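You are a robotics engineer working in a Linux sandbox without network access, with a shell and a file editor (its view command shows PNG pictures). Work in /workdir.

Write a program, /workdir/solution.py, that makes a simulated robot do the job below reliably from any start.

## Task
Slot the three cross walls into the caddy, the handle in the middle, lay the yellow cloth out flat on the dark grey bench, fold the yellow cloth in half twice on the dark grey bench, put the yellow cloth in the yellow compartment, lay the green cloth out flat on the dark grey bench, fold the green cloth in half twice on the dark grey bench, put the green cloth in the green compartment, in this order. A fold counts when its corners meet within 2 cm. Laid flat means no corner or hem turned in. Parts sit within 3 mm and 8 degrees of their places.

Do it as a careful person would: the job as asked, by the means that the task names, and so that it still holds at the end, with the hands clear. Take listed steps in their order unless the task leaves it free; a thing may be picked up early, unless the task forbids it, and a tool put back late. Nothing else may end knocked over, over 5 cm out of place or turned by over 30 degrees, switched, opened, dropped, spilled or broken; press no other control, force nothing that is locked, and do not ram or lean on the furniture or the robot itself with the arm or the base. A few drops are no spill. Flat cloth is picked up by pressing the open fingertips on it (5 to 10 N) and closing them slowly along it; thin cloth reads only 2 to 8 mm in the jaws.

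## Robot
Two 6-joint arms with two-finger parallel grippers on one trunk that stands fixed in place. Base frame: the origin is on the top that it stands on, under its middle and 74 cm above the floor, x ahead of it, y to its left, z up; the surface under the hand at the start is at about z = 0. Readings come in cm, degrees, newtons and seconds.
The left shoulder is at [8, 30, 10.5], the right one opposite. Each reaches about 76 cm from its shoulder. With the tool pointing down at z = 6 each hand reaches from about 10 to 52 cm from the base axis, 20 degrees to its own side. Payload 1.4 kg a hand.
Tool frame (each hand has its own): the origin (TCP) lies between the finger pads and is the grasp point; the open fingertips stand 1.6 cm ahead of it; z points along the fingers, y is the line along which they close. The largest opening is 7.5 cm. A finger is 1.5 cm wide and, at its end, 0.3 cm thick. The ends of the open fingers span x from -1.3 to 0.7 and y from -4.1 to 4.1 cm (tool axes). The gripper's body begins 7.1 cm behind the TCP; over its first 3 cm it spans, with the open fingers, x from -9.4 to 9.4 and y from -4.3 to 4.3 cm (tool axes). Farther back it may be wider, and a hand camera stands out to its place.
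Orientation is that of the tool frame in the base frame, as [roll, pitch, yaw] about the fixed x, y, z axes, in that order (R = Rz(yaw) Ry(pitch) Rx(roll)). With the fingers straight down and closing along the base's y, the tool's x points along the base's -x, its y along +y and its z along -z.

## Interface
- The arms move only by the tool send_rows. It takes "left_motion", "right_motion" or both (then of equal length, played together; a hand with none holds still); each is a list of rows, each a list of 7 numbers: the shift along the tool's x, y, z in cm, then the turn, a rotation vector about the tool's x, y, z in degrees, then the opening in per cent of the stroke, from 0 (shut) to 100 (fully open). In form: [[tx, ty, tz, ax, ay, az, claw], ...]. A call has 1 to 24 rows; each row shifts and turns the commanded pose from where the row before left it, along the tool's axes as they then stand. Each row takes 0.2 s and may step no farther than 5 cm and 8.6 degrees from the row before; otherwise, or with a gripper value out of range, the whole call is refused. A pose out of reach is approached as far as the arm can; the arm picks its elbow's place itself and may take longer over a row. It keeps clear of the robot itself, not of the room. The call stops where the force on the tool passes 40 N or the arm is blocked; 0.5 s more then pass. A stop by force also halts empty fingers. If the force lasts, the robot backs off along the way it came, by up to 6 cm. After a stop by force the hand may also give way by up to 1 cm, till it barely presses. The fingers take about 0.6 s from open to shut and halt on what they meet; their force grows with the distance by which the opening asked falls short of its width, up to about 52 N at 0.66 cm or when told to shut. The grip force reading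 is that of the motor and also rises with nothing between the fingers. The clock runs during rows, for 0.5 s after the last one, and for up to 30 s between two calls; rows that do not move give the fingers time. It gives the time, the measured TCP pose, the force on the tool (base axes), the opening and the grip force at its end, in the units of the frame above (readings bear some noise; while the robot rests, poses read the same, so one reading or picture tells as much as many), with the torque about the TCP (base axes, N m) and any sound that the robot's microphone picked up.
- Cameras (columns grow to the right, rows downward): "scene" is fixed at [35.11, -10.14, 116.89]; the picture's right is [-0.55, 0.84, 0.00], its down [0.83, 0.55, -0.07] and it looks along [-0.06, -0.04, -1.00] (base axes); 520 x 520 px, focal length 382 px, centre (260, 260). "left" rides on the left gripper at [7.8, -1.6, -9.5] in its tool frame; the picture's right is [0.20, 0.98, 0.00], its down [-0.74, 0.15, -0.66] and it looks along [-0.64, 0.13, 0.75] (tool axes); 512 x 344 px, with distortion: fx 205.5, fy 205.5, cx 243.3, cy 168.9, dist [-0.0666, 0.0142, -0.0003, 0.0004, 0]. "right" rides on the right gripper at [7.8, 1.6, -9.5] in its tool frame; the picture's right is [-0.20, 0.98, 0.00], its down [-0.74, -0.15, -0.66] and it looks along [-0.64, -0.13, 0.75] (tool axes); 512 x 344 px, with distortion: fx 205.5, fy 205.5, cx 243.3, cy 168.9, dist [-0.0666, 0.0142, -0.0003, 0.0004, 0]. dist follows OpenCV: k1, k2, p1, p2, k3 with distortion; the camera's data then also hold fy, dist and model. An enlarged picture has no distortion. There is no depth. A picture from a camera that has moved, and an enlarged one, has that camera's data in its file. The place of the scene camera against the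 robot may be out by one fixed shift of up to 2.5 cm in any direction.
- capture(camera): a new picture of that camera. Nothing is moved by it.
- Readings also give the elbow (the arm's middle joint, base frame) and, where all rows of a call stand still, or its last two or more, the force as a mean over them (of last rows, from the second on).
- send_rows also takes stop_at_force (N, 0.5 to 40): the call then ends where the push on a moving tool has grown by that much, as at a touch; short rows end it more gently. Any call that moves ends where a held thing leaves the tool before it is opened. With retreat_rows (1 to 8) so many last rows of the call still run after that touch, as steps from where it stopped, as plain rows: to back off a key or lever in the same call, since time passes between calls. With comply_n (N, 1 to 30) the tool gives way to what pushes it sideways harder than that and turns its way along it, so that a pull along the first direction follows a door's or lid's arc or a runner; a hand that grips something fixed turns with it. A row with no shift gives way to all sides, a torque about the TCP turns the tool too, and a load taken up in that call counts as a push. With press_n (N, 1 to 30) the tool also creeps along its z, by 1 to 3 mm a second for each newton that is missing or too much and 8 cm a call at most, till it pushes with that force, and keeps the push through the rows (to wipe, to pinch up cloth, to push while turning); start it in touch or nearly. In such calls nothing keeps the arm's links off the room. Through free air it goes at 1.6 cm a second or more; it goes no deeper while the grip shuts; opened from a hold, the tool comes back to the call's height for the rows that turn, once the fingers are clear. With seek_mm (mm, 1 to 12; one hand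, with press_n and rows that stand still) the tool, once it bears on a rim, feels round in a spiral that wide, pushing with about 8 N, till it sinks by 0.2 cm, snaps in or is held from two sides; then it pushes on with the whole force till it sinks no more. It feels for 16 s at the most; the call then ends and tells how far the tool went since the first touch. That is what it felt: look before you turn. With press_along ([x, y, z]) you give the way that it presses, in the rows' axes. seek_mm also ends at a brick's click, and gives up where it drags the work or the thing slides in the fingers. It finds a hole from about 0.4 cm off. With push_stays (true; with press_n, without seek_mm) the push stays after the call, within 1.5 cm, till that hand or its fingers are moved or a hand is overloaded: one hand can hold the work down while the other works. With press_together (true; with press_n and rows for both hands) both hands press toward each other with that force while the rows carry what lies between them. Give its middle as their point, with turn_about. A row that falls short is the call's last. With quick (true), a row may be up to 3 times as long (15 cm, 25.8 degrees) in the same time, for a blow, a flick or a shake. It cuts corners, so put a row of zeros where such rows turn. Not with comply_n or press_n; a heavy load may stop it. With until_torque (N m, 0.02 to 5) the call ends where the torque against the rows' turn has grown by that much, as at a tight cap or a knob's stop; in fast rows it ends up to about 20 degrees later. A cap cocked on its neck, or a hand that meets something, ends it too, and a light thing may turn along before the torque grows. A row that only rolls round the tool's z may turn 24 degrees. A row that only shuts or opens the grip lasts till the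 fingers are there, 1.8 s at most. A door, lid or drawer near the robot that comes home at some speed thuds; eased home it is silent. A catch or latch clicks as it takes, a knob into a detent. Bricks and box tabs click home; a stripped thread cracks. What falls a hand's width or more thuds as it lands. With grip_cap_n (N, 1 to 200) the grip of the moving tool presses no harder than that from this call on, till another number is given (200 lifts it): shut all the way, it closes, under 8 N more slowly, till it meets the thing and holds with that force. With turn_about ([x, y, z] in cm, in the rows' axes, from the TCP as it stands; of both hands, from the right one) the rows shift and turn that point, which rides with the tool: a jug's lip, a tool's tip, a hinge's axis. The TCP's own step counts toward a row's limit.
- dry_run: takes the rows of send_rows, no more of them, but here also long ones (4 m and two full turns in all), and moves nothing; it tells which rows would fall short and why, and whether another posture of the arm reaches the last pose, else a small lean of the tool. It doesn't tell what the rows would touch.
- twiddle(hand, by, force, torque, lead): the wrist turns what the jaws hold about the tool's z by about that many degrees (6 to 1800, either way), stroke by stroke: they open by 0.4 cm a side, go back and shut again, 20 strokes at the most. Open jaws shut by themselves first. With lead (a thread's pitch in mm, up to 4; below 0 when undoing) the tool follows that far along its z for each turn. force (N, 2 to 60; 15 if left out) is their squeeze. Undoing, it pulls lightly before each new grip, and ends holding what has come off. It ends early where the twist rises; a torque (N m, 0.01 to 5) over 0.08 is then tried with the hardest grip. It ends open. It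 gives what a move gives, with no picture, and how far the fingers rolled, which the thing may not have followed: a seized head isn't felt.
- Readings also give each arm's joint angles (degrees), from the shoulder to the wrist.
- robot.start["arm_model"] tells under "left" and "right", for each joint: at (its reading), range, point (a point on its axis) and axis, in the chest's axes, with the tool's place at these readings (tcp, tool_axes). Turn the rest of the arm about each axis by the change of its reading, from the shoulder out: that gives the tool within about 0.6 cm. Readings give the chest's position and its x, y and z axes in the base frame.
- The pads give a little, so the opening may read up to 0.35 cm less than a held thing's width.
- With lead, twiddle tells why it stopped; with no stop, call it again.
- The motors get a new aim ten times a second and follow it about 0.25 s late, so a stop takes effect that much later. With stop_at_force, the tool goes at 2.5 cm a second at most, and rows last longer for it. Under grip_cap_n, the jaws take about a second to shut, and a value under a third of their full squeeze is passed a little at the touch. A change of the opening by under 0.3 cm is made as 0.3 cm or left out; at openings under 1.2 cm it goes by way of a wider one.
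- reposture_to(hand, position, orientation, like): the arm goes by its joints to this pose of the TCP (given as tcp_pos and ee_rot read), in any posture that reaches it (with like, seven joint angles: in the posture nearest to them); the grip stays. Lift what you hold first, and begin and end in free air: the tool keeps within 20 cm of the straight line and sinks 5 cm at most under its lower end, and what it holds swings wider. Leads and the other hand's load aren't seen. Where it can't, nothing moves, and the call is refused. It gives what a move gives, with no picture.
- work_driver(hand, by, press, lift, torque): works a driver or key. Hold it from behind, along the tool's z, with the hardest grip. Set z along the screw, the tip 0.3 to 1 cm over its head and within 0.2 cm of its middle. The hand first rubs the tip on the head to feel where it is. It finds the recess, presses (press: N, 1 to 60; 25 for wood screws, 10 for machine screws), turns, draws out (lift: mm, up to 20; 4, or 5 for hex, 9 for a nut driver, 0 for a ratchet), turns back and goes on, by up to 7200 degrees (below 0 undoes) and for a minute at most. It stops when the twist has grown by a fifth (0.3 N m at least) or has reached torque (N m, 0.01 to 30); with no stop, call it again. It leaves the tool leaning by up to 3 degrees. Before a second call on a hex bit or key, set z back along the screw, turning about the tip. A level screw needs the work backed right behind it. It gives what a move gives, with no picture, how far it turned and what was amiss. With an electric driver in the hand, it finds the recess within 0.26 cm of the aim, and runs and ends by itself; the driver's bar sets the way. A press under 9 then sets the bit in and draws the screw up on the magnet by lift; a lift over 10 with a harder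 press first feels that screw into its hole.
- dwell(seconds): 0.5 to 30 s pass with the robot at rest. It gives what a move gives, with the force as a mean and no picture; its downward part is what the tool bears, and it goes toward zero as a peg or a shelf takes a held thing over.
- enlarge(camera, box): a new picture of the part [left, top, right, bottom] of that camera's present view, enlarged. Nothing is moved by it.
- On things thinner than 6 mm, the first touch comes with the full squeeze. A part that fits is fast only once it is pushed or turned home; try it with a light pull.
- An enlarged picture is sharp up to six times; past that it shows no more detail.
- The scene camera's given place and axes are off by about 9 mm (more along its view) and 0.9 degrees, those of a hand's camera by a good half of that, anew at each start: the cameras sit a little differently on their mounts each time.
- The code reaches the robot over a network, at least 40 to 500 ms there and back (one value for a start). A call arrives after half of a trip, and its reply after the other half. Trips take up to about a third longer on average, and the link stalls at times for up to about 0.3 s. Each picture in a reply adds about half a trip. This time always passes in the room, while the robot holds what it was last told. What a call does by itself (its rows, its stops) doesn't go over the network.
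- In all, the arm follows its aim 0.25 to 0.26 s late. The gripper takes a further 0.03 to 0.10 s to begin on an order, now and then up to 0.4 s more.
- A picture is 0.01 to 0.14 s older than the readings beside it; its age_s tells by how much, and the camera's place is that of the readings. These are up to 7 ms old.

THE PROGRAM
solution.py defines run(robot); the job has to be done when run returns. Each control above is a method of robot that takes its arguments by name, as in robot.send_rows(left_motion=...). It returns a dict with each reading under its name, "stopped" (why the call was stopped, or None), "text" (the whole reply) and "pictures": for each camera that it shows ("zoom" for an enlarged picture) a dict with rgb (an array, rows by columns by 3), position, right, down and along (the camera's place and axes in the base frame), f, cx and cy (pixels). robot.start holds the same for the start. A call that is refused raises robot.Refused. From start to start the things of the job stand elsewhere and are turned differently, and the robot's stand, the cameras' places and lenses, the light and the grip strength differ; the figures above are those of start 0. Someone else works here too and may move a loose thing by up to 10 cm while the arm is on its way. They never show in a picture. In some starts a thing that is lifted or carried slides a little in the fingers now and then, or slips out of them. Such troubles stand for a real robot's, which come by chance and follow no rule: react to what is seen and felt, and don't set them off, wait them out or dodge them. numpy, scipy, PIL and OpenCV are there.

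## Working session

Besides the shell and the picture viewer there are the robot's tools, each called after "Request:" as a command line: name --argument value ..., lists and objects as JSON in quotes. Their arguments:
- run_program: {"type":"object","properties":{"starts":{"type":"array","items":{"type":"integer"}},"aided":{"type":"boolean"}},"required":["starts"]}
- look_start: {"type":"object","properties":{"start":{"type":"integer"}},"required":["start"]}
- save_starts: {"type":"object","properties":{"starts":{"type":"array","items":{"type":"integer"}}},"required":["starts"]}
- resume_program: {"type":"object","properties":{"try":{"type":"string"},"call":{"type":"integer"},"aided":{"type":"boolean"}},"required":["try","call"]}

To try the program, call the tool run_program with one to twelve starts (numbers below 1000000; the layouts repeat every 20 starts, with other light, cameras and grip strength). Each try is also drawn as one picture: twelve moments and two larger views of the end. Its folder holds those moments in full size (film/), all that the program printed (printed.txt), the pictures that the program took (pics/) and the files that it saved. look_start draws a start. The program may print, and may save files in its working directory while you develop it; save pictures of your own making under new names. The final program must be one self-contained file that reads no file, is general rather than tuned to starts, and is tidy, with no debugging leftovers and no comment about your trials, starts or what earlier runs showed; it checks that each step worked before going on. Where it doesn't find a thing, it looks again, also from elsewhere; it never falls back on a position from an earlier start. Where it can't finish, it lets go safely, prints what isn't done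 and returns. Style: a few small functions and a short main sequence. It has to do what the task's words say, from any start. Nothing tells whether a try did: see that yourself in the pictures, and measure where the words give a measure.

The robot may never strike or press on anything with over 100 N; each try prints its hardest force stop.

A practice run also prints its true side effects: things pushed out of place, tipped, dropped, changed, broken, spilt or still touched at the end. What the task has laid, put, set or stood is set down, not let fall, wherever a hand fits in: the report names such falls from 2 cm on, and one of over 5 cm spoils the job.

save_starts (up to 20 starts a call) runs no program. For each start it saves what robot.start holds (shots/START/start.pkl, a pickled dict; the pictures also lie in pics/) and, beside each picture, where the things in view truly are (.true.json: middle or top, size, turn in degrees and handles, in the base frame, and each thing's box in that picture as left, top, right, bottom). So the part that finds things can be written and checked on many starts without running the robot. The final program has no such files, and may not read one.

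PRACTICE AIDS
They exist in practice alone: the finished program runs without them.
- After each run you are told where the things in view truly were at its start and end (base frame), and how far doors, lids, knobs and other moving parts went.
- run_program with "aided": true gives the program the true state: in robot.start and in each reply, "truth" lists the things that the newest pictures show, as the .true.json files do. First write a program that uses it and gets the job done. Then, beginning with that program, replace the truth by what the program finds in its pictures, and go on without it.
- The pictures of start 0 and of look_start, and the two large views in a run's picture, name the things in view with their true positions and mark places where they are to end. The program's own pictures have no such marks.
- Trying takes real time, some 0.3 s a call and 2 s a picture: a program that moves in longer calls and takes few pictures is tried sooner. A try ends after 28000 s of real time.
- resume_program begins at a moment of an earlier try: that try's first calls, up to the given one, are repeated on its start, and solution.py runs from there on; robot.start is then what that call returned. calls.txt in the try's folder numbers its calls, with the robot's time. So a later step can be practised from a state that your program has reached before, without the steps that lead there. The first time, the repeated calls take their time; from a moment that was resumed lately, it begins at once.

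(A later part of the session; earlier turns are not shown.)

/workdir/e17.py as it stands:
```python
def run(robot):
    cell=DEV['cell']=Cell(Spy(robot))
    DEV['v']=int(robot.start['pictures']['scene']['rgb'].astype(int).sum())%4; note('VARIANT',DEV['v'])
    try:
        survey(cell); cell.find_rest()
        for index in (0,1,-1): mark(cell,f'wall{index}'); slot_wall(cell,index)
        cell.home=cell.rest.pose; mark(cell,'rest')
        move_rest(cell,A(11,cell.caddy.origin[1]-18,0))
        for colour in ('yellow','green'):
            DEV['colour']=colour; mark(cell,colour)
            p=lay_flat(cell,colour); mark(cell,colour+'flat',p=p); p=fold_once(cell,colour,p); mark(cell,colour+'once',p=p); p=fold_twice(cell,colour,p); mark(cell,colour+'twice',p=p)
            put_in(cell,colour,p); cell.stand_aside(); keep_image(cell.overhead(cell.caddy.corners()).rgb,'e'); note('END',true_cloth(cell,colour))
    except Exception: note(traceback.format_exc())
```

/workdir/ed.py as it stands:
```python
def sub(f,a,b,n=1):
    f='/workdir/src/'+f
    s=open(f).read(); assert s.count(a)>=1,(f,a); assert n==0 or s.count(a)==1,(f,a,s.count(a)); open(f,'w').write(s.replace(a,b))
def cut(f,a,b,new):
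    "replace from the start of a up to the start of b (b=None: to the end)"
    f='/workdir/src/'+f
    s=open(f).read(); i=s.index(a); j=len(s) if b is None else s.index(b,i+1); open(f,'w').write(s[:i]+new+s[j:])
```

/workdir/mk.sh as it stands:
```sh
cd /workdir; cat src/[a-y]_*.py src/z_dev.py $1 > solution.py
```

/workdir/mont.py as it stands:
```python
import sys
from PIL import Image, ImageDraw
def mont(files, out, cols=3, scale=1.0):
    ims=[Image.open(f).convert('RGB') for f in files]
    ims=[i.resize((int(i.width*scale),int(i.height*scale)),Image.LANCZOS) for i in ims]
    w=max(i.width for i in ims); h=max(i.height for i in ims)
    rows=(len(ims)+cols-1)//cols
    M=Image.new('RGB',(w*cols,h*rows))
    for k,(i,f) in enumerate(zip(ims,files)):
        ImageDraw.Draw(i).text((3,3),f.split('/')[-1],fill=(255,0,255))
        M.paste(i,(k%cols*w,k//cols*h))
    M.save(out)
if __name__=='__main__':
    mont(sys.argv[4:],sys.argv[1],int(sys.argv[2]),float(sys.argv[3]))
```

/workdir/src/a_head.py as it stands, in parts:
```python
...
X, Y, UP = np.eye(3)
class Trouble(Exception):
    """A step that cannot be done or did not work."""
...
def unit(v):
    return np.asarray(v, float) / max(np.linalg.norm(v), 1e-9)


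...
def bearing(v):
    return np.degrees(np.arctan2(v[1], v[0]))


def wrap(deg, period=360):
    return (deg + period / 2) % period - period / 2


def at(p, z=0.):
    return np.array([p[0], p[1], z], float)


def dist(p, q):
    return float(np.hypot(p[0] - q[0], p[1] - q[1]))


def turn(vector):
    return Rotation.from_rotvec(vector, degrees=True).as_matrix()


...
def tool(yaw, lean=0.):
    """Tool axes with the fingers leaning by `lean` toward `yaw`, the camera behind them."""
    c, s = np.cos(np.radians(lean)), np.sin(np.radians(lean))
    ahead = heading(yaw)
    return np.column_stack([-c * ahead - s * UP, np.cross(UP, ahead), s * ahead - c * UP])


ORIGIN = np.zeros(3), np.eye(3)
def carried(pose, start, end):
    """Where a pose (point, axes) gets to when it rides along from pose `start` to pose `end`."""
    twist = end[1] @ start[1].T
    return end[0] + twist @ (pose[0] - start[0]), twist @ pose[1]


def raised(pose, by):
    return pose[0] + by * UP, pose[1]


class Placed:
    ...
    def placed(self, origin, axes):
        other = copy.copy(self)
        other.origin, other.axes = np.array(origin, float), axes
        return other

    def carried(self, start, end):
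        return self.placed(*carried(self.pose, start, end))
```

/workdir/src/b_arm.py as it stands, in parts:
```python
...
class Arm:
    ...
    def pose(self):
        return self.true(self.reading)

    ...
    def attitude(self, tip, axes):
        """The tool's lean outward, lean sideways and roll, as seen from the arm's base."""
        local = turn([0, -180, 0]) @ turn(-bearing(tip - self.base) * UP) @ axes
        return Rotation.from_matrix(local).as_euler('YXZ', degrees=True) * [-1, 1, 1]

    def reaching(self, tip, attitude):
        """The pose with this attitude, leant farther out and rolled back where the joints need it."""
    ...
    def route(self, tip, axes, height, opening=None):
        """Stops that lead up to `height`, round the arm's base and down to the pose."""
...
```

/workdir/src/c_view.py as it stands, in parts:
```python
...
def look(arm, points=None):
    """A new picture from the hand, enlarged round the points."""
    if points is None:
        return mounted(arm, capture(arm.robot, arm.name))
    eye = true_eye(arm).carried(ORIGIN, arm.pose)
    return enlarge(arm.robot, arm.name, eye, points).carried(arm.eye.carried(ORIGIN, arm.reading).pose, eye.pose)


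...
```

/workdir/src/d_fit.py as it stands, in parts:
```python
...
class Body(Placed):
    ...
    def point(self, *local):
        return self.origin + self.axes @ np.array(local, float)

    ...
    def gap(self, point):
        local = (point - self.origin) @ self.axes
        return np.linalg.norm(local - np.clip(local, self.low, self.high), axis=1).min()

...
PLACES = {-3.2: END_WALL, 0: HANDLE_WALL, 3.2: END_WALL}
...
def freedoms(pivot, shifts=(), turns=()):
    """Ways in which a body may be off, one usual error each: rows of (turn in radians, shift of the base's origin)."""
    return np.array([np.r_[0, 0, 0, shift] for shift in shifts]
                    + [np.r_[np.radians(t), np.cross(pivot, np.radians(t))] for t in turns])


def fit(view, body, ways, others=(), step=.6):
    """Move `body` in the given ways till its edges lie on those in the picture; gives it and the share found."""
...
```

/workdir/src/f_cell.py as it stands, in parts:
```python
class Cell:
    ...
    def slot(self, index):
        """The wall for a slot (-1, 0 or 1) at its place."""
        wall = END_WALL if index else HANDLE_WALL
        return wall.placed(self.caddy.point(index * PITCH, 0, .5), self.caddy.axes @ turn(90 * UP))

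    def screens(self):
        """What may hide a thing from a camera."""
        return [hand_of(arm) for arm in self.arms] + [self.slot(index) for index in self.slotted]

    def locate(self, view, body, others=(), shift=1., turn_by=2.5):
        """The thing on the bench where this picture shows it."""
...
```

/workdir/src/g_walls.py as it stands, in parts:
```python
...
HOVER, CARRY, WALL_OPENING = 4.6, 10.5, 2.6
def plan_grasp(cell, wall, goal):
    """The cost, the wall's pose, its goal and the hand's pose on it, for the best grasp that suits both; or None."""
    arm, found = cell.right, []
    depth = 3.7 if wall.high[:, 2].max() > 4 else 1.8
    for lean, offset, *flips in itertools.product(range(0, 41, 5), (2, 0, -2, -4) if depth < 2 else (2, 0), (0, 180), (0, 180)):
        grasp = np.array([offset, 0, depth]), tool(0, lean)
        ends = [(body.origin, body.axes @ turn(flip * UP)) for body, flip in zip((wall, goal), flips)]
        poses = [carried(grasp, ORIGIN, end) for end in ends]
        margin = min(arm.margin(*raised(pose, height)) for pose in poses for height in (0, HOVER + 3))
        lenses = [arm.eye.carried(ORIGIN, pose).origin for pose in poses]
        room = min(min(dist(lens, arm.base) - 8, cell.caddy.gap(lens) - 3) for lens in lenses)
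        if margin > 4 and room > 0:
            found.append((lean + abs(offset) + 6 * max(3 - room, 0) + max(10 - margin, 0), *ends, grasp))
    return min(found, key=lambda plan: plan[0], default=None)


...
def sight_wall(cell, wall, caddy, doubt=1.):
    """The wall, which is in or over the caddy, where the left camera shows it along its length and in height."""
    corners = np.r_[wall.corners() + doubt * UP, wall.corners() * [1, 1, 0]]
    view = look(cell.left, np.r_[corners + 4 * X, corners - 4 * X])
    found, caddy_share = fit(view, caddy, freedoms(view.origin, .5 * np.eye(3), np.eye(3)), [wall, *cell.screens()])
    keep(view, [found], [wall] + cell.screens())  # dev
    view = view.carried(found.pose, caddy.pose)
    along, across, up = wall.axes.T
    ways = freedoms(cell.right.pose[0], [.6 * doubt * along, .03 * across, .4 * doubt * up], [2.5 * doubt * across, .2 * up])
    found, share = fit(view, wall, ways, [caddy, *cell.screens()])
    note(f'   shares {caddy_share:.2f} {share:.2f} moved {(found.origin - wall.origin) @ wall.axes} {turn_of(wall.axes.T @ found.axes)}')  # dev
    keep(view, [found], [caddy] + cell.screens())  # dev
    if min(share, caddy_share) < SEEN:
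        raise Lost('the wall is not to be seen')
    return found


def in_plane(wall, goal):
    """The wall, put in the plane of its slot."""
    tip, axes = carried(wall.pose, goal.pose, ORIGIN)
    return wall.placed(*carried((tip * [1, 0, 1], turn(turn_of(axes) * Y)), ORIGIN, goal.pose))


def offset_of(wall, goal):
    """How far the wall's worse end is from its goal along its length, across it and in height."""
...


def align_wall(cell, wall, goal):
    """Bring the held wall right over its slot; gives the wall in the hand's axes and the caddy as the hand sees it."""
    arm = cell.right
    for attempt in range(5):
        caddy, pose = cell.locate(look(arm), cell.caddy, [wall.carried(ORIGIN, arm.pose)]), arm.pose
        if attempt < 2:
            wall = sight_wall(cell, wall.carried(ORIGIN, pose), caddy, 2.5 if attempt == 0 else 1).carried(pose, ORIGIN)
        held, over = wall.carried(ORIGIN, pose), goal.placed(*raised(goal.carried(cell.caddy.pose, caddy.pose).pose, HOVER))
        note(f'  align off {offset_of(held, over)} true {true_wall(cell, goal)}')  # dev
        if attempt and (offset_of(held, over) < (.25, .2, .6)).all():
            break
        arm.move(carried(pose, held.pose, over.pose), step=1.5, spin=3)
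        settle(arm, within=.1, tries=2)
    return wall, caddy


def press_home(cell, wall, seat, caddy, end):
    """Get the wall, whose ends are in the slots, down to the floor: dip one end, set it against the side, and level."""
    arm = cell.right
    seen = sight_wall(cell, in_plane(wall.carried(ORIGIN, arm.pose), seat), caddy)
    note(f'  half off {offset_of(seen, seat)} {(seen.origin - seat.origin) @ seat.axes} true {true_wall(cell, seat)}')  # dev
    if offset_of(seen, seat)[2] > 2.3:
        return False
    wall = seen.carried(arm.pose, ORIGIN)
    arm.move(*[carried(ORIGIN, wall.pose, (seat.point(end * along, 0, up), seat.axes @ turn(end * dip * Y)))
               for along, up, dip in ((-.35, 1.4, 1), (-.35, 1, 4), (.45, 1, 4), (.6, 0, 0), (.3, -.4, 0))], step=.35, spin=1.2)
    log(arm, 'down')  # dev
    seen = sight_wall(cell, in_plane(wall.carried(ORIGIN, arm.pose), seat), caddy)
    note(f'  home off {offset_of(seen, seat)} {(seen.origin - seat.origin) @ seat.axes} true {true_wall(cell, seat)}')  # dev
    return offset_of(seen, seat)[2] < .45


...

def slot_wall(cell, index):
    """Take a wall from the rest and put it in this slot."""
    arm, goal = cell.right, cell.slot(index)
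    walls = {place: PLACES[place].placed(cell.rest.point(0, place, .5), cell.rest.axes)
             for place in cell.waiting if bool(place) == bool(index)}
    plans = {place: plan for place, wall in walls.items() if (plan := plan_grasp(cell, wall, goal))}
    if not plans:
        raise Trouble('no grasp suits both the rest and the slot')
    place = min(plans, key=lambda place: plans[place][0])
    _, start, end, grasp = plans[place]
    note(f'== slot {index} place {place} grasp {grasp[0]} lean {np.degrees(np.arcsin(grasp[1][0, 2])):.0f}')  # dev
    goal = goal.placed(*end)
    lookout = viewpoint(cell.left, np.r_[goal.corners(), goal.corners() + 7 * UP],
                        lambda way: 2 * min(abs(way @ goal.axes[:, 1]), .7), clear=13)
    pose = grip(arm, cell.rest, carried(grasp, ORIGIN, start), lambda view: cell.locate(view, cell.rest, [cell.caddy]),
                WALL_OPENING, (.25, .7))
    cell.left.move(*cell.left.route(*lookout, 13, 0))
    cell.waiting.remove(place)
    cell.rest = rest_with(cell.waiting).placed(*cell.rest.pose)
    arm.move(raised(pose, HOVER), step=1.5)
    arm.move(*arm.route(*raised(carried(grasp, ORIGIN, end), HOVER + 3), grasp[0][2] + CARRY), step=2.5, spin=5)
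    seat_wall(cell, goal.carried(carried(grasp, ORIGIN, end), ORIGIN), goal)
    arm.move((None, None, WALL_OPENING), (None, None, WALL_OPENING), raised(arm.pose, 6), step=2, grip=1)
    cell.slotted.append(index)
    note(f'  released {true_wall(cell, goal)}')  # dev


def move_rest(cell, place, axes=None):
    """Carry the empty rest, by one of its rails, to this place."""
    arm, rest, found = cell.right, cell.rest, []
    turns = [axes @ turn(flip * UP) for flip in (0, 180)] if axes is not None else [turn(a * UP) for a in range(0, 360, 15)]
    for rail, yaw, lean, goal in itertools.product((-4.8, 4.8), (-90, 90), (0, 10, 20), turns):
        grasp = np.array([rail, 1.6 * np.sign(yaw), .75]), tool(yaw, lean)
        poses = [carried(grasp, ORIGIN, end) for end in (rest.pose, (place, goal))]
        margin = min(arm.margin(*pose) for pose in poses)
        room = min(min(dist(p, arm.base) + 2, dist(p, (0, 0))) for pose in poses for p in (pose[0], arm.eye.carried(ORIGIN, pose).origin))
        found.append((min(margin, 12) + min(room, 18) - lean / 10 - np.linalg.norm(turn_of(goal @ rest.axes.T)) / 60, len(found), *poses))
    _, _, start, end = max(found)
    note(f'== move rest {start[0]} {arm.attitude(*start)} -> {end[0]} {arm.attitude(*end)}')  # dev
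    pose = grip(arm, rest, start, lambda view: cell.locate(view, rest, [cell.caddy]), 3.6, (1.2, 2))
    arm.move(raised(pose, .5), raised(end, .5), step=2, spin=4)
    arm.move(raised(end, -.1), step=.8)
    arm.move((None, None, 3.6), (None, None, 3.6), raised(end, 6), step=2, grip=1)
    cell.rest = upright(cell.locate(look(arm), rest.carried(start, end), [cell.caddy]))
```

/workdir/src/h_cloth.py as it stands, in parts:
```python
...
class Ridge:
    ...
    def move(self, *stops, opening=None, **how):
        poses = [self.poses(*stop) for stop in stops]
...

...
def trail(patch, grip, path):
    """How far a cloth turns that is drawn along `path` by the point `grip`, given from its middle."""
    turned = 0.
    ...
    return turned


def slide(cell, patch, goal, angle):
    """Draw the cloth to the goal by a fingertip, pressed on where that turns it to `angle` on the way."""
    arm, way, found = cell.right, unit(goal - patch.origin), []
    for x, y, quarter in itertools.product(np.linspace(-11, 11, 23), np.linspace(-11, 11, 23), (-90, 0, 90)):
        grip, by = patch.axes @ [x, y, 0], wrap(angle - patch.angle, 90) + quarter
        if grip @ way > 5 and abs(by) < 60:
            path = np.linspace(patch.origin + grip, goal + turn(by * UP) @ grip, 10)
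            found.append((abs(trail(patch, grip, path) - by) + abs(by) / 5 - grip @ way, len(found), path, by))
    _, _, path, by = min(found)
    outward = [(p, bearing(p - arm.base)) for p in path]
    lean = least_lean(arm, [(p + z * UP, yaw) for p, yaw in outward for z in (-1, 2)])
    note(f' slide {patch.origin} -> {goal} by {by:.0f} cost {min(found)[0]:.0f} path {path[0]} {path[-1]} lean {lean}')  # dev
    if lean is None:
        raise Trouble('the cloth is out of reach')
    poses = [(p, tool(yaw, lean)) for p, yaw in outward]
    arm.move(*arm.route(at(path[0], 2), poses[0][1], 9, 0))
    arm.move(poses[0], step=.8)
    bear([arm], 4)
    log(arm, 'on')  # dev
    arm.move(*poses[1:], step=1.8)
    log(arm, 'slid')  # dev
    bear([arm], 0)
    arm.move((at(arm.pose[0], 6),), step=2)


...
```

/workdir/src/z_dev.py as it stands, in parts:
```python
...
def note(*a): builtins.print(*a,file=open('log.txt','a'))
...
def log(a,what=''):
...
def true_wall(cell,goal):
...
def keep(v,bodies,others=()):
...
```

```bash
cd /workdir; grep -E -A8 "== slot 1" runs/036_start4/log.txt | cut -c1-200; grep -E -A200 "== slot 1" runs/036_start3/log.txt | grep -E "slot|align|mouth|half|home|down|stuck" | cut -c1-190 | head -60
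```

```text
== slot 1 place -3.2 grasp [0.  0.  1.8] lean 35
   locate share 0.68 moved [ 0.42 -0.35 -0.01] [-0.22  0.06 -0.58]
  before grip r t=82.3 c=50 real=92 tip=[ 25.78 -26.93   2.17] d=[ 0.07  0.06 -0.13] dR=[ 0.1  0.  -0.1] F=[-2.5 -0.2 -1.9] w=2.62
  gripped r t=83.8 c=51 real=93 tip=[ 25.81 -26.91   2.19] d=[ 0.09  0.07 -0.1 ] dR=[ 0.2 -0.  -0.1] F=[-0.2 -0.5 -0.2] w=0.41
   TEXT 53 ["right hand out of reach, approached as far as the arm can: row 3 (row 3: the arm would meet the robot's body; short by 1.2 cm and 0.0 degrees)"]
Traceback (most recent call last):
  File "solution.py", line 1268, in run
    for index in (0,1,-1): mark(cell,f'wall{index}'); slot_wall(cell,index)
                                                      ~~~~~~~~~^^^^^^^^^^^^
== slot 1 place -3.2 grasp [-4.   0.   1.8] lean 35
  align off [1.48 0.4  2.39] true [-0.3  -1.5   6.75] yaw 0 tilt 1 z [7.0, 10.9] caddy [31.0, 5.5] 90.0
  align off [0.23 0.32 0.06] true [ 0.2  -0.2   4.65] yaw 0 tilt 0 z [5.1, 8.7] caddy [31.0, 5.5] 90.0
  align off [0.08 0.09 0.4 ] true [-0.1   0.    4.95] yaw 0 tilt 0 z [5.4, 9.0] caddy [31.0, 5.5] 90.0
  mouth r t=110.5 c=64 real=115 tip=[48.08  2.74  4.3 ] d=[ 0.05 -0.03 -0.11] dR=[-0.1 -0.1 -0. ] F=[5.9 3.6 0.7] w=0.39
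  half down r t=114.0 c=66 real=118 tip=[48.48  2.93  4.88] d=[0.45 0.16 1.07] dR=[ 0.6 -1.5  0.1] F=[5.3 2.3 6.1] w=0.39
  stuck drift -0.31 [-1.   -0.01  0.  ] true [0.4  0.   2.55] yaw 0 tilt 2 z [3.0, 6.6] caddy [31.0, 5.5] 90.0
  align off [0.45 0.35 1.73] true [-0.2  -0.3   6.35] yaw 0 tilt 1 z [6.7, 10.4] caddy [31.0, 5.5] 90.0
  align off [0.3  0.13 0.95] true [-0.2   0.3   5.55] yaw 0 tilt 0 z [5.9, 9.6] caddy [31.0, 5.5] 90.0
  align off [0.05 0.17 0.29] true [-0.2   0.2   4.45] yaw 0 tilt 0 z [4.9, 8.4] caddy [31.0, 5.5] 90.0
  mouth r t=127.5 c=80 real=134 tip=[47.84  2.7   4.98] d=[-0.07 -0.06  0.31] dR=[-0.1  0.   0.2] F=[6.4 3.2 1.9] w=0.39
  half down r t=131.2 c=82 real=138 tip=[47.89  2.69  3.95] d=[-0.02 -0.07 -0.12] dR=[-0.4  0.1  0.1] F=[4.5 2.3 1.1] w=0.39
  half off [0.2  0.01 1.43] [-0.2  -0.    1.38] true [-0.1  -0.1   1.35] yaw 0 tilt 0 z [1.8, 5.4] caddy [30.9, 5.5] 90.0
  down r t=134.9 c=84 real=142 tip=[48.1   2.93  2.52] d=[ 0.21 -0.27  0.36] dR=[-0.3 -0.4 -0.3] F=[6.5 3.2 2.1] w=0.39
  home off [0.02 0.   0.53] [ 0.02 -0.    0.3 ] true [0.   0.1  0.05] yaw 0 tilt 0 z [0.5, 4.1] caddy [30.9, 5.7] 90.0
  stuck drift -0.29 [-1. -0.  0.] true [0.   0.1  0.05] yaw 0 tilt 0 z [0.5, 4.1] caddy [30.9, 5.7] 90.0
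  align off [0.3  0.34 2.35] true [ 0.   -0.2   6.75] yaw 0 tilt 1 z [7.1, 11.0] caddy [30.9, 5.7] 90.0
  align off [0.16 0.17 0.15] true [ 0.   -0.1   4.55] yaw 0 tilt 1 z [4.9, 8.7] caddy [30.9, 5.7] 90.0
  mouth r t=146.4 c=95 real=156 tip=[47.88  3.1   4.55] d=[0.19 0.1  0.01] dR=[ 0.2 -0.5  0.1] F=[7.2 3.8 1.6] w=0.39
  half down r t=149.9 c=97 real=160 tip=[47.63  2.93  3.64] d=[-0.06 -0.07 -0.31] dR=[-0.1  0.3  0.2] F=[5.  1.8 0.4] w=0.39
  half off [0.39 0.01 1.23] [-0.39 -0.    1.2 ] true [-0.   -0.3   1.15] yaw 0 tilt 0 z [1.6, 5.2] caddy [30.6, 5.9] 90.0
  down r t=153.9 c=99 real=164 tip=[47.61  3.11  3.15] d=[-0.02  0.08  1.1 ] dR=[ 0.6 -0.5 -0. ] F=[-0.9 -0.8  1. ] w=0.39
  home off [0.09 0.01 1.1 ] [-0.08 -0.    0.92] true [-0.    0.    0.75] yaw 0 tilt 1 z [1.1, 5.0] caddy [30.6, 5.8] 90.0
  stuck drift -0.35 [-1.   -0.01  0.  ] true [-0.    0.    0.65] yaw 0 tilt 1 z [0.9, 4.8] caddy [30.6, 5.8] 90.0
  align off [0.28 0.39 2.17] true [-0.1  -0.1   6.65] yaw 0 tilt 1 z [7.0, 10.8] caddy [30.6, 5.8] 90.0
  align off [0.03 0.36 0.1 ] true [0.1  0.2  4.65] yaw 0 tilt 0 z [5.1, 8.7] caddy [30.6, 5.8] 90.0
  align off [0.11 0.27 0.66] true [0.1  0.2  5.25] yaw 1 tilt 1 z [5.6, 9.3] caddy [30.6, 5.8] 90.0
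  align off [0.01 0.09 0.67] true [-0.    0.1   5.25] yaw 1 tilt 1 z [5.7, 9.3] caddy [30.6, 5.8] 90.0
  align off [0.22 0.23 0.63] true [-0.2   0.    4.05] yaw 1 tilt 1 z [4.4, 8.1] caddy [30.6, 5.8] 90.0
  mouth r t=178.6 c=124 real=198 tip=[47.35  3.15  4.97] d=[ 0.02 -0.06  0.68] dR=[ 0.2 -0.2  0.1] F=[6.2 1.4 3.3] w=0.39
  half down r t=182.1 c=126 real=201 tip=[47.41  3.15  3.63] d=[ 0.07 -0.06 -0.06] dR=[-0.2  0.1 -0.1] F=[4.4 2.7 0.3] w=0.39
  half off [0.09 0.01 1.21] [-0.09 -0.01  1.17] true [0.   0.   1.15] yaw 0 tilt 0 z [1.7, 5.2] caddy [30.4, 5.8] 90.0
  down r t=186.1 c=128 real=206 tip=[47.78  3.78  3.03] d=[0.4  0.24 0.98] dR=[ 1.4 -0.8  0.1] F=[5.7 2.5 1.8] w=0.39
  home off [0.2  0.   0.97] [ 0.2  -0.    0.97] true [0.01 0.17 0.65] yaw 0 tilt 2 z [0.9, 4.9] caddy [30.5, 6.2] 91.0
  stuck drift -0.35 [-1.   -0.02  0.01] true [0.   0.07 0.65] yaw 0 tilt 2 z [0.8, 4.9] caddy [30.5, 6.2] 91.0
  align off [0.38 0.19 2.13] true [-0.4  -0.32  6.55] yaw 0 tilt 1 z [6.9, 10.8] caddy [30.5, 6.2] 91.0
  align off [0.02 0.35 0.71] true [ 0.1  -0.03  5.25] yaw -1 tilt 1 z [5.6, 9.3] caddy [30.5, 6.2] 91.0
  align off [0.06 0.01 0.05] true [-0.1  -0.13  4.55] yaw 0 tilt 0 z [5.1, 8.6] caddy [30.5, 6.2] 91.0
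  mouth r t=201.0 c=143 real=228 tip=[47.53  3.81  4.57] d=[ 0.28 -0.03  0.03] dR=[ 0.1 -0.4 -0.2] F=[7.4 2.4 1.9] w=0.39
  half down r t=204.5 c=145 real=232 tip=[47.34  3.73  3.74] d=[ 0.1  -0.11 -0.2 ] dR=[-0.4  0.2 -0.2] F=[4.  2.  1.1] w=0.39
  half off [0.02 0.01 1.3 ] [-0.02 -0.01  1.25] true [ 0.   -0.13  1.25] yaw 0 tilt 0 z [1.7, 5.3] caddy [30.3, 6.2] 91.0
  down r t=208.4 c=147 real=238 tip=[47.36  3.3   3.26] d=[ 0.02 -0.13  1.19] dR=[ 0.5 -0.5 -0.1] F=[-3.4 -3.1  2.6] w=0.39
  home off [1.03 0.   0.46] [-1.03  0.    0.42] true [-0.   -0.43  1.05] yaw 0 tilt 1 z [1.5, 5.2] caddy [30.3, 6.1] 91.0
  stuck drift -0.35 [-1.   -0.03  0.  ] true [-0.   -0.43  1.05] yaw 0 tilt 1 z [1.5, 5.2] caddy [30.3, 6.1] 91.0
  align off [0.2  0.38 1.86] true [ 0.   -0.13  6.45] yaw 0 tilt 0 z [7.0, 10.5] caddy [30.3, 6.1] 91.0
  align off [0.5  0.23 1.14] true [0.1  0.7  5.55] yaw 0 tilt 1 z [5.9, 9.7] caddy [30.4, 6.0] 90.0
  align off [0.12 0.24 0.09] true [-0.3   0.4   4.65] yaw 1 tilt 0 z [5.1, 8.7] caddy [30.4, 6.0] 90.0
  align off [0.19 0.05 0.26] true [-0.1   0.4   4.85] yaw 1 tilt 0 z [5.3, 8.8] caddy [30.4, 6.0] 90.0
  mouth r t=227.0 c=166 real=261 tip=[47.24  3.36  5.01] d=[-0.01  0.03  0.69] dR=[ 0.5 -0.5  0.1] F=[6.1 2.7 3. ] w=0.39
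  half down r t=230.5 c=168 real=264 tip=[47.61  3.53  4.93] d=[0.37 0.2  1.2 ] dR=[ 0.7 -1.5  0.1] F=[5.9 1.5 5.8] w=0.39
  stuck drift -0.35 [-1.   -0.01  0.  ] true [0.3  0.2  2.65] yaw 0 tilt 2 z [2.9, 6.8] caddy [30.2, 6.0] 90.0
    for index in (0,1,-1): mark(cell,f'wall{index}'); slot_wall(cell,index)
  File "solution.py", line 927, in slot_wall
    raise Trouble('a wall does not go down in its slot')
<run_path>.Trouble: a wall does not go down in its slot
```

```bash
cd /workdir; for s in 1 2 5 7 8 9; do echo "$s: $(grep -E '^== slot|stuck|released' runs/036_start$s/log.txt | cut -c1-28 | sed 's/place.*//; s/drift.*//' | tr '\n' ' ')"; done; grep -E -B12 "stuck" runs/036_start5/log.txt | grep -E "align|mouth|half|home|down|stuck" | cut -c1-170 | head -40
```

```text
1: == slot 0    released [0.  0.1 0.1] yaw == slot 1    released [ 0.   -0.07  0.1 == slot -1    released [-0.   -0.03  0.0 
2: == slot 0    released [0.  0.1 0. ] yaw == slot 1    released [ 0.1  -0.3   0.2 == slot -1    released [0.   0.2  0.15]  
5: == slot 0    released [0.  0.1 0.1] yaw == slot 1    stuck    stuck    stuck    stuck    released [0.1  0.03 0.15]  == slot -1    released [-0.    0.07  0.0 
7: == slot 0    released [0.  0.1 0. ] yaw == slot 1    stuck    released [0.   0.1  0.05]  == slot -1    released [0.   0.1  0.05]  
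8: == slot 0    released [0.  0.1 0. ] yaw == slot 1    released [ 0.1  -0.1   0.0 == slot -1    released [0.   0.1  0.05]  
9: == slot 0    released [0.  0.1 0. ] yaw == slot 1    released [-0.   -0.3   0.0 == slot -1    released [0.   0.2  0.05]  
  align off [0.08 0.08 0.29] true [-0.2   0.    4.85] yaw 0 tilt 0 z [5.3, 8.9] caddy [26.0, 5.5] 90.0
  mouth r t=92.5 c=54 real=100 tip=[44.87  4.1   4.6 ] d=[ 0.16 -0.04  0.26] dR=[ 0.3 -0.3  0. ] F=[6.3 3.9 1.5] w=0.42
  half down r t=95.9 c=56 real=103 tip=[44.7   4.3   3.56] d=[-0.01  0.16 -0.19] dR=[0.3 0.2 0.1] F=[5.1 3.  0.8] w=0.42
  half off [0.23 0.   1.14] [0.23 0.   1.1 ] true [-0.    0.2   1.05] yaw 0 tilt 0 z [1.5, 5.0] caddy [26.0, 5.5] 90.0
  down r t=99.5 c=58 real=109 tip=[44.73  3.62  3.3 ] d=[ 0.04 -0.16  1.24] dR=[ 0.1 -0.3 -0.3] F=[-7.3 -5.8  2.2] w=0.42
  home off [0.4  0.01 1.14] [-0.4  -0.    1.09] true [-0.   -0.5   1.05] yaw 0 tilt 0 z [1.5, 5.0] caddy [26.0, 5.5] 90.0
  stuck drift 0.03 [-1.  0.  0.] true [-0.   -0.5   1.05] yaw 0 tilt 0 z [1.5, 5.0] caddy [26.0, 5.5] 90.0
  align off [0.52 0.63 1.02] true [0.5  0.4  5.55] yaw 0 tilt 2 z [5.8, 9.7] caddy [26.0, 5.5] 90.0
  align off [0.01 0.04 0.09] true [-0.1  -0.1   4.85] yaw 0 tilt 0 z [5.3, 8.8] caddy [26.0, 5.5] 90.0
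  mouth r t=120.2 c=81 real=135 tip=[44.94  3.9   4.62] d=[ 0.11 -0.03 -0.03] dR=[ 0.2 -0.1  0.2] F=[5.4 4.7 2.1] w=0.42
  half down r t=123.6 c=83 real=138 tip=[44.78  4.14  4.39] d=[-0.05  0.21  0.34] dR=[0.4 0.1 0.2] F=[5.1 1.6 2.4] w=0.42
  half off [0.12 0.01 1.94] [ 0.12 -0.01  1.84] true [-0.    0.    1.65] yaw 0 tilt 0 z [2.1, 5.8] caddy [26.0, 5.5] 90.0
  down r t=127.5 c=85 real=143 tip=[44.89  3.93  2.74] d=[ 0.11 -0.42  0.58] dR=[-0.6 -0.5 -0.4] F=[5.1 4.  3.5] w=0.42
  home off [0.16 0.01 0.75] [ 0.15 -0.    0.37] true [-0.    0.1   0.25] yaw 0 tilt 2 z [0.5, 4.6] caddy [26.0, 5.5] 90.0
  stuck drift 0.10 [-1.    0.01 -0.  ] true [-0.    0.1   0.35] yaw 0 tilt 2 z [0.5, 4.6] caddy [26.0, 5.5] 90.0
  align off [0.1  0.05 2.62] true [-0.3  -0.1   6.75] yaw 0 tilt 3 z [6.7, 11.2] caddy [26.0, 5.5] 90.0
  align off [0.21 0.07 0.13] true [-0.    0.2   4.55] yaw 0 tilt 0 z [4.9, 8.6] caddy [26.0, 5.5] 90.0
  mouth r t=137.7 c=96 real=156 tip=[44.99  3.75  4.69] d=[-0.08 -0.14  0.15] dR=[ 0.2 -0.   0.2] F=[5.2 5.6 1.9] w=0.42
  half down r t=141.1 c=98 real=160 tip=[45.34  4.06  4.91] d=[0.26 0.18 0.96] dR=[ 0.7 -1.1  0.2] F=[5.2 5.  5.6] w=0.42
  stuck drift -0.25 [-1.    0.01  0.  ] true [ 0.5  -0.1   2.45] yaw 0 tilt 1 z [3.0, 6.5] caddy [26.1, 5.5] 90.0
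  align off [0.11 0.26 0.8 ] true [-0.2  -0.2   5.35] yaw 0 tilt 1 z [5.7, 9.4] caddy [25.9, 5.4] 90.0
  align off [0.23 0.06 0.04] true [ 0.   -0.1   4.55] yaw 0 tilt 0 z [5.0, 8.7] caddy [25.9, 5.4] 90.0
  mouth r t=160.0 c=119 real=186 tip=[44.77  3.6   4.4 ] d=[0.18 0.1  0.08] dR=[ 0.5 -0.4 -0.2] F=[6.  4.7 0.9] w=0.42
  half down r t=163.4 c=121 real=191 tip=[44.56  3.64  3.84] d=[-0.03  0.14  0.12] dR=[0.2 0.2 0.1] F=[3.3 1.6 1.7] w=0.42
  half off [0.05 0.01 1.66] [-0.05 -0.01  1.44] true [0.   0.03 1.35] yaw 0 tilt 1 z [1.7, 5.6] caddy [25.9, 5.4] 89.0
  down r t=167.4 c=123 real=196 tip=[44.77  3.63  2.74] d=[ 0.2  -0.41  0.72] dR=[-0.6 -0.9 -0.1] F=[5.7 4.  4.1] w=0.42
  home off [0.17 0.01 0.76] [ 0.16 -0.    0.38] true [-0.1  -0.1   0.35] yaw -1 tilt 2 z [0.5, 4.7] caddy [25.9, 5.4] 90.0
  stuck drift -0.22 [-1.    0.02  0.  ] true [ 0.   -0.1   0.35] yaw -1 tilt 2 z [0.5, 4.7] caddy [25.9, 5.4] 90.0
```

```bash
cd /workdir; ls runs/036_start3/ | grep -E "_(8[0-9]|12[89]|14[78])\.jpg"; grep -E -B1 "home off" runs/036_start3/log.txt | cut -c1-150; python3 mont.py v/m.png 2 1.5 $(ls runs/036_start3/k*_85.jpg | tail -1) $(ls runs/036_start3/k*_129.jpg | tail -1) $(ls runs/036_start3/k*_148.jpg)
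```

```text
k029_83.jpg
k030_83.jpg
k031_85.jpg
k032_85.jpg
k033_86.jpg
k034_88.jpg
k035_89.jpg
k036_89.jpg
k056_129.jpg
k057_129.jpg
k068_148.jpg
k069_148.jpg
   shares 0.73 0.61 moved [ 0.26 -0.    0.11] [ 0.   -0.72  0.04]
  home off [0.19 0.01 0.2 ] [ 0.19 -0.    0.15] true [-0.1  0.1  0.1] yaw 0 tilt 0 z [0.5, 6.8] caddy [31.0, 5.5] 90.0
--
   shares 0.36 0.57 moved [-0.01 -0.    0.35] [-0.    0.97 -0.  ]
  home off [0.02 0.   0.53] [ 0.02 -0.    0.3 ] true [0.   0.1  0.05] yaw 0 tilt 0 z [0.5, 4.1] caddy [30.9, 5.7] 90.0
--
   shares 0.40 0.67 moved [ 0.11 -0.    0.18] [-0.   -0.46  0.01]
  home off [0.09 0.01 1.1 ] [-0.08 -0.    0.92] true [-0.    0.    0.75] yaw 0 tilt 1 z [1.1, 5.0] caddy [30.6, 5.8] 90.0
--
   shares 0.29 0.61 moved [-0.38 -0.    0.33] [0.   1.38 0.  ]
  home off [0.2  0.   0.97] [ 0.2  -0.    0.97] true [0.01 0.17 0.65] yaw 0 tilt 2 z [0.9, 4.9] caddy [30.5, 6.2] 91.0
--
   shares 0.42 0.60 moved [-0.61  0.   -0.39] [0.  0.3 0. ]
  home off [1.03 0.   0.46] [-1.03  0.    0.42] true [-0.   -0.43  1.05] yaw 0 tilt 1 z [1.5, 5.2] caddy [30.3, 6.1] 91.0
```

View /workdir/v/m.png

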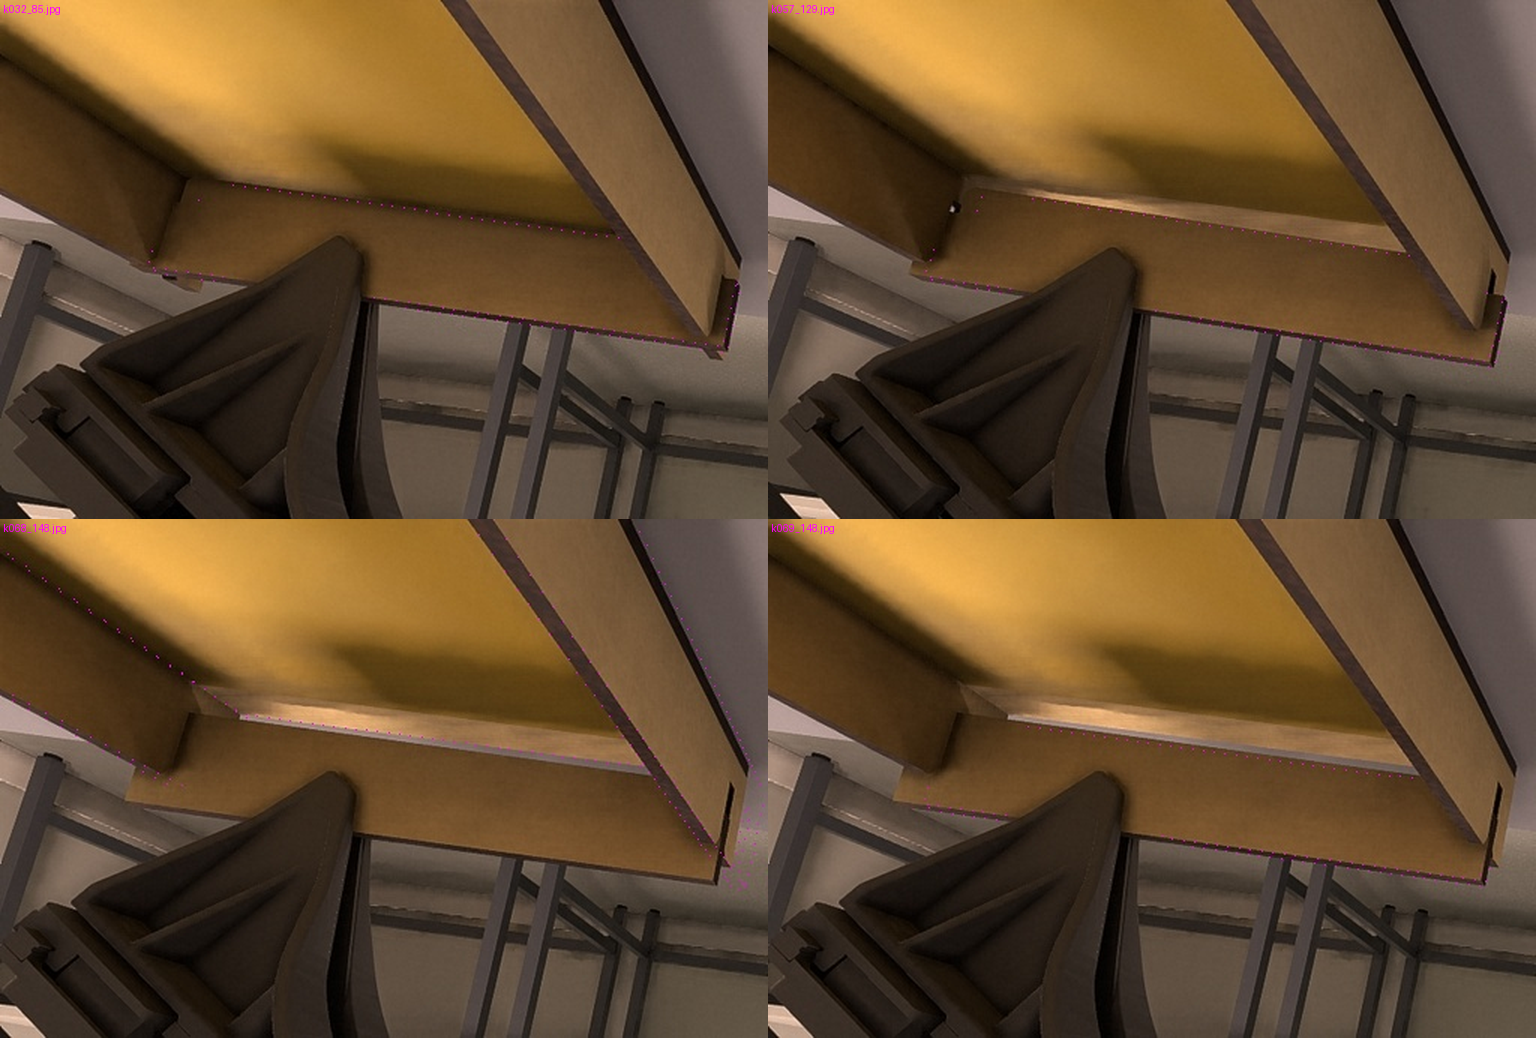

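```bash
cd /workdir; PYTHONPATH=. python3 - <<'E'
from ed import *
sub('g_walls.py',"room = min(min(dist(lens, arm.base) - 8, cell.caddy.gap(lens) - 3) for lens in lenses)","room = min(min(dist(lens, arm.base) - 10.5, cell.caddy.gap(lens) - 3) for lens in lenses)")
sub('g_walls.py',"6 * max(3 - room, 0)","6 * max(1.5 - room, 0)")
cut('g_walls.py',"    view = look(cell.left, np.r_[corners + 4 * X","    along, across, up = wall.axes.T",'''    found = caddy
    for points, off in ((None, .6), (np.r_[corners + 4 * X, corners - 4 * X], .06)):
        view = look(cell.left, points)
        found, caddy_share = fit(view, found, freedoms(view.origin, off * np.eye(3), 2 * off * np.eye(3)), [wall, *cell.screens()])
        keep(view, [found], [wall] + cell.screens())  # dev
    view = view.carried(found.pose, caddy.pose)
''')
cut('g_walls.py',"def press_home(","def slot_wall(",'''def enter_slot(cell, wall, seat, caddy, drift):
    """Lower the held wall, swaying it across the slot's mouth; tells whether both its ends went in."""
    arm, across = cell.right, seat.axes[:, 1]
    tip, axes = carried(ORIGIN, wall.pose, seat.pose)
    arm.move((tip + 2 * UP - drift * across, axes), step=.5)
    log(arm, 'mouth')  # dev
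    arm.move(*[(tip + height * UP + (sway - drift) * across,)
               for height, sway in ((1.9, .45), (1.8, -.45), (1.7, .45), (1.6, -.45), (1.3, 0), (.9, 0))], step=.4)
    log(arm, 'half down')  # dev
    if arm.pose[0][2] > tip[2] + 2.1:
        return False
    seen = sight_wall(cell, in_plane(wall.carried(ORIGIN, arm.pose), seat), caddy)
    note(f'  half off {offset_of(seen, seat)} {(seen.origin - seat.origin) @ seat.axes} true {true_wall(cell, seat)}')  # dev
    return offset_of(seen, seat)[2] < 2.1


def sink_wall(cell, wall, goal, seat):
    """Let the wall sink in its slots; while one end stays up, shift it toward the other. Tells whether it is home."""
    arm = cell.right
    for _ in range(4):
        arm.move((None, None, WALL_OPENING), (), raised(carried(ORIGIN, wall.pose, seat.pose), .4), grip=1)
        caddy = cell.locate(look(arm), cell.caddy, [seat])
        seat = goal.carried(cell.caddy.pose, caddy.pose)
        seen = sight_wall(cell, seat.placed(*raised(seat.pose, .4)), caddy, 1.2)
        back, front = (seen.point(end, 0, 0)[2] - seat.origin[2] for end in (-9, 9))
        note(f'  sunk {back:.2f} {front:.2f} {(seen.origin - seat.origin) @ seat.axes} true {true_wall(cell, seat)}')  # dev
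        if max(back, front) < .5:
            return True
        arm.move(raised(carried(ORIGIN, wall.pose, seat.pose), .4))
        arm.move((None, None, 0), (), grip=1.5)
        arm.move((arm.aim[0] + .8 * np.sign(back - front) * seat.axes[:, 0],), (), step=.2)
    return False


def seat_wall(cell, wall, goal):
    """Bring the held wall (given in the hand's axes) home in its slot."""
    arm, drift = cell.right, 0.
    for _ in range(9):
        wall, caddy = align_wall(cell, wall, goal)
        seat = goal.carried(cell.caddy.pose, caddy.pose)
        if enter_slot(cell, wall, seat, caddy, drift) and sink_wall(cell, wall, goal, seat):
            return
        held = wall.carried(ORIGIN, arm.pose)
        seat = goal.carried(cell.caddy.pose, cell.locate(look(arm), cell.caddy, [held]).pose)
        drift = np.clip(drift + .6 * (held.origin - seat.origin) @ seat.axes[:, 1], -.35, .35)
        note(f'  stuck drift {drift:.2f} true {true_wall(cell, goal)}')  # dev
        tip, axes = carried(ORIGIN, wall.pose, seat.pose)
        arm.move((tip + 2 * UP, axes), (tip + (HOVER + 1) * UP,), step=1)
    raise Trouble('a wall does not go down in its slot')


def choose_wall(cell, index):
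    """The place in the rest of a wall for this slot, and the plan for it; an awkward rest is set straight first."""
    for attempt in range(2):
        plans = {place: plan for place in cell.waiting if bool(place) == bool(index)
                 if (plan := plan_grasp(cell, PLACES[place].placed(cell.rest.point(0, place, .5), cell.rest.axes), cell.slot(index)))}
        if plans:
            return min(plans.items(), key=lambda item: item[1][0])
        if attempt or not index:
            raise Trouble('no grasp suits both the rest and the slot')
        move_rest(cell, at([30, cell.caddy.origin[1] - 25]), [70, 90, 250, 270])


''')
cut('g_walls.py',"    arm, goal = cell.right, cell.slot(index)\n    walls =","    note(f'== slot",'''    arm = cell.right
    place, (_, start, end, grasp) = choose_wall(cell, index)
''')
sub('g_walls.py',"goal = goal.placed(*end)","goal = cell.slot(index).placed(*end)")
sub('g_walls.py',"    arm.move((None, None, WALL_OPENING), (None, None, WALL_OPENING), raised(arm.pose, 6), step=2, grip=1)\n","    arm.move(raised(arm.aim, 6), step=2)\n")
cut('g_walls.py',"def move_rest(","        poses = [carried(grasp, ORIGIN, end) for end in (rest.pose",'''def move_rest(cell, place, angles=range(0, 360, 15)):
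    """Carry the rest, by one of its rails, to this place and one of these angles."""
    arm, rest, found = cell.right, cell.rest, []
    for rail, yaw, lean, goal in itertools.product((-4.8, 4.8), (-90, 90), (0, 10, 20), [turn(a * UP) for a in angles]):
        grasp = np.array([rail, 0, .75]), tool(yaw, lean)
''')
cut('h_cloth.py',"    arm, way, found = cell.right, unit(goal - patch.origin), []","    arm.move(*arm.route(at(path[0], 2)",'''    arm, way, found = cell.right, unit(goal - patch.origin), []
    for x, y, quarter in itertools.product(np.linspace(-11, 11, 23), np.linspace(-11, 11, 23), (-90, 0, 90)):
        grip, by = patch.axes @ [x, y, 0], wrap(angle - patch.angle, 90) + quarter
        path = np.linspace(patch.origin + grip, goal + turn(by * UP) @ grip, 10)
        if grip @ way > 3 and abs(by) < 60 and all(19 < dist(p, arm.base) < 58 for p in path):
            found.append((abs(trail(patch, grip, path) - by) + abs(by) / 5 - grip @ way, len(found), path, by))
    if not found:
        raise Trouble('the cloth is out of reach')
    _, _, path, by = min(found)
    note(f' slide {patch.origin} -> {goal} by {by:.0f} cost {min(found)[0]:.0f} path {path[0]} {path[-1]}')  # dev
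    yaw = bearing(path.mean(0) - arm.base)
    poses = [arm.reaching(p, arm.attitude(p, tool(yaw + turned))) for p, turned in zip(path, np.linspace(-by / 2, by / 2, 10))]
''')
sub('h_cloth.py',"    arm.move(*arm.route(at(path[0], 2), poses[0][1], 9, 0))","    arm.move(*arm.route(*raised(poses[0], 2), 9, 0))")
E
bash mk.sh e17.py; for s in 4 15; do python3 mock.py $s 700 2>&1 | cut -c1-200 | tail -12; done
```

```text
VARIANT 0
survey share 0.78 [0.5 0.5 0.5 0.5 0.5 0.5] misfits [1. 1. 1. 1. 1. 1.] caddy [25.99  4.01  0.  ] -0.25
   left [0. 0. 0. 0. 0. 0. 0. 0. 0. 0. 0. 0. 0. 0. 0.]
   right [0. 0. 0. 0. 0. 0. 0. 0. 0. 0. 0. 0. 0. 0. 0.]
## wall0 call 14 t=16.2
Traceback (most recent call last):
  File "<string>", line 1286, in run
  File "<string>", line 935, in slot_wall
  File "<string>", line 928, in choose_wall
Trouble: no grasp suits both the rest and the slot


58 TRUE open 1.0 top 0.3 d [28.1 28.2 28.4 28.4 39.6 40.3] corners [ 54.8 -82.5   0.1] [ 53.1 -54.4   0.1] [ 24.7 -55.8   0.1] [ 26.5 -83.8   0.3] err [0.6 2.9 1.1 1.4]
 slide [ 39.39 -68.06   0.  ] -> [ 32.   -25.86   0.  ] by -11 cost -8 path [ 35.81 -57.23   0.  ] [ 30.56 -14.55   0.  ]
  on r t=303.0 c=199 real=10 tip=[ 35.31 -57.21  -2.02] d=[-0.49  0.02 -2.02] dR=[1.3 1.2 0.5] F=[-0.7  0.2  0. ] w=0.4
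  slid r t=310.0 c=201 real=10 tip=[ 30.54 -14.75  -0.57] d=[-0.02 -0.2  -0.57] dR=[-1.5  0.7 -0.5] F=[-0.7  0.2  0. ] w=0.4
Traceback (most recent call last):
  File "<string>", line 1291, in run
  File "<string>", line 1168, in lay_flat
Trouble: the yellow cloth could not be laid flat
```

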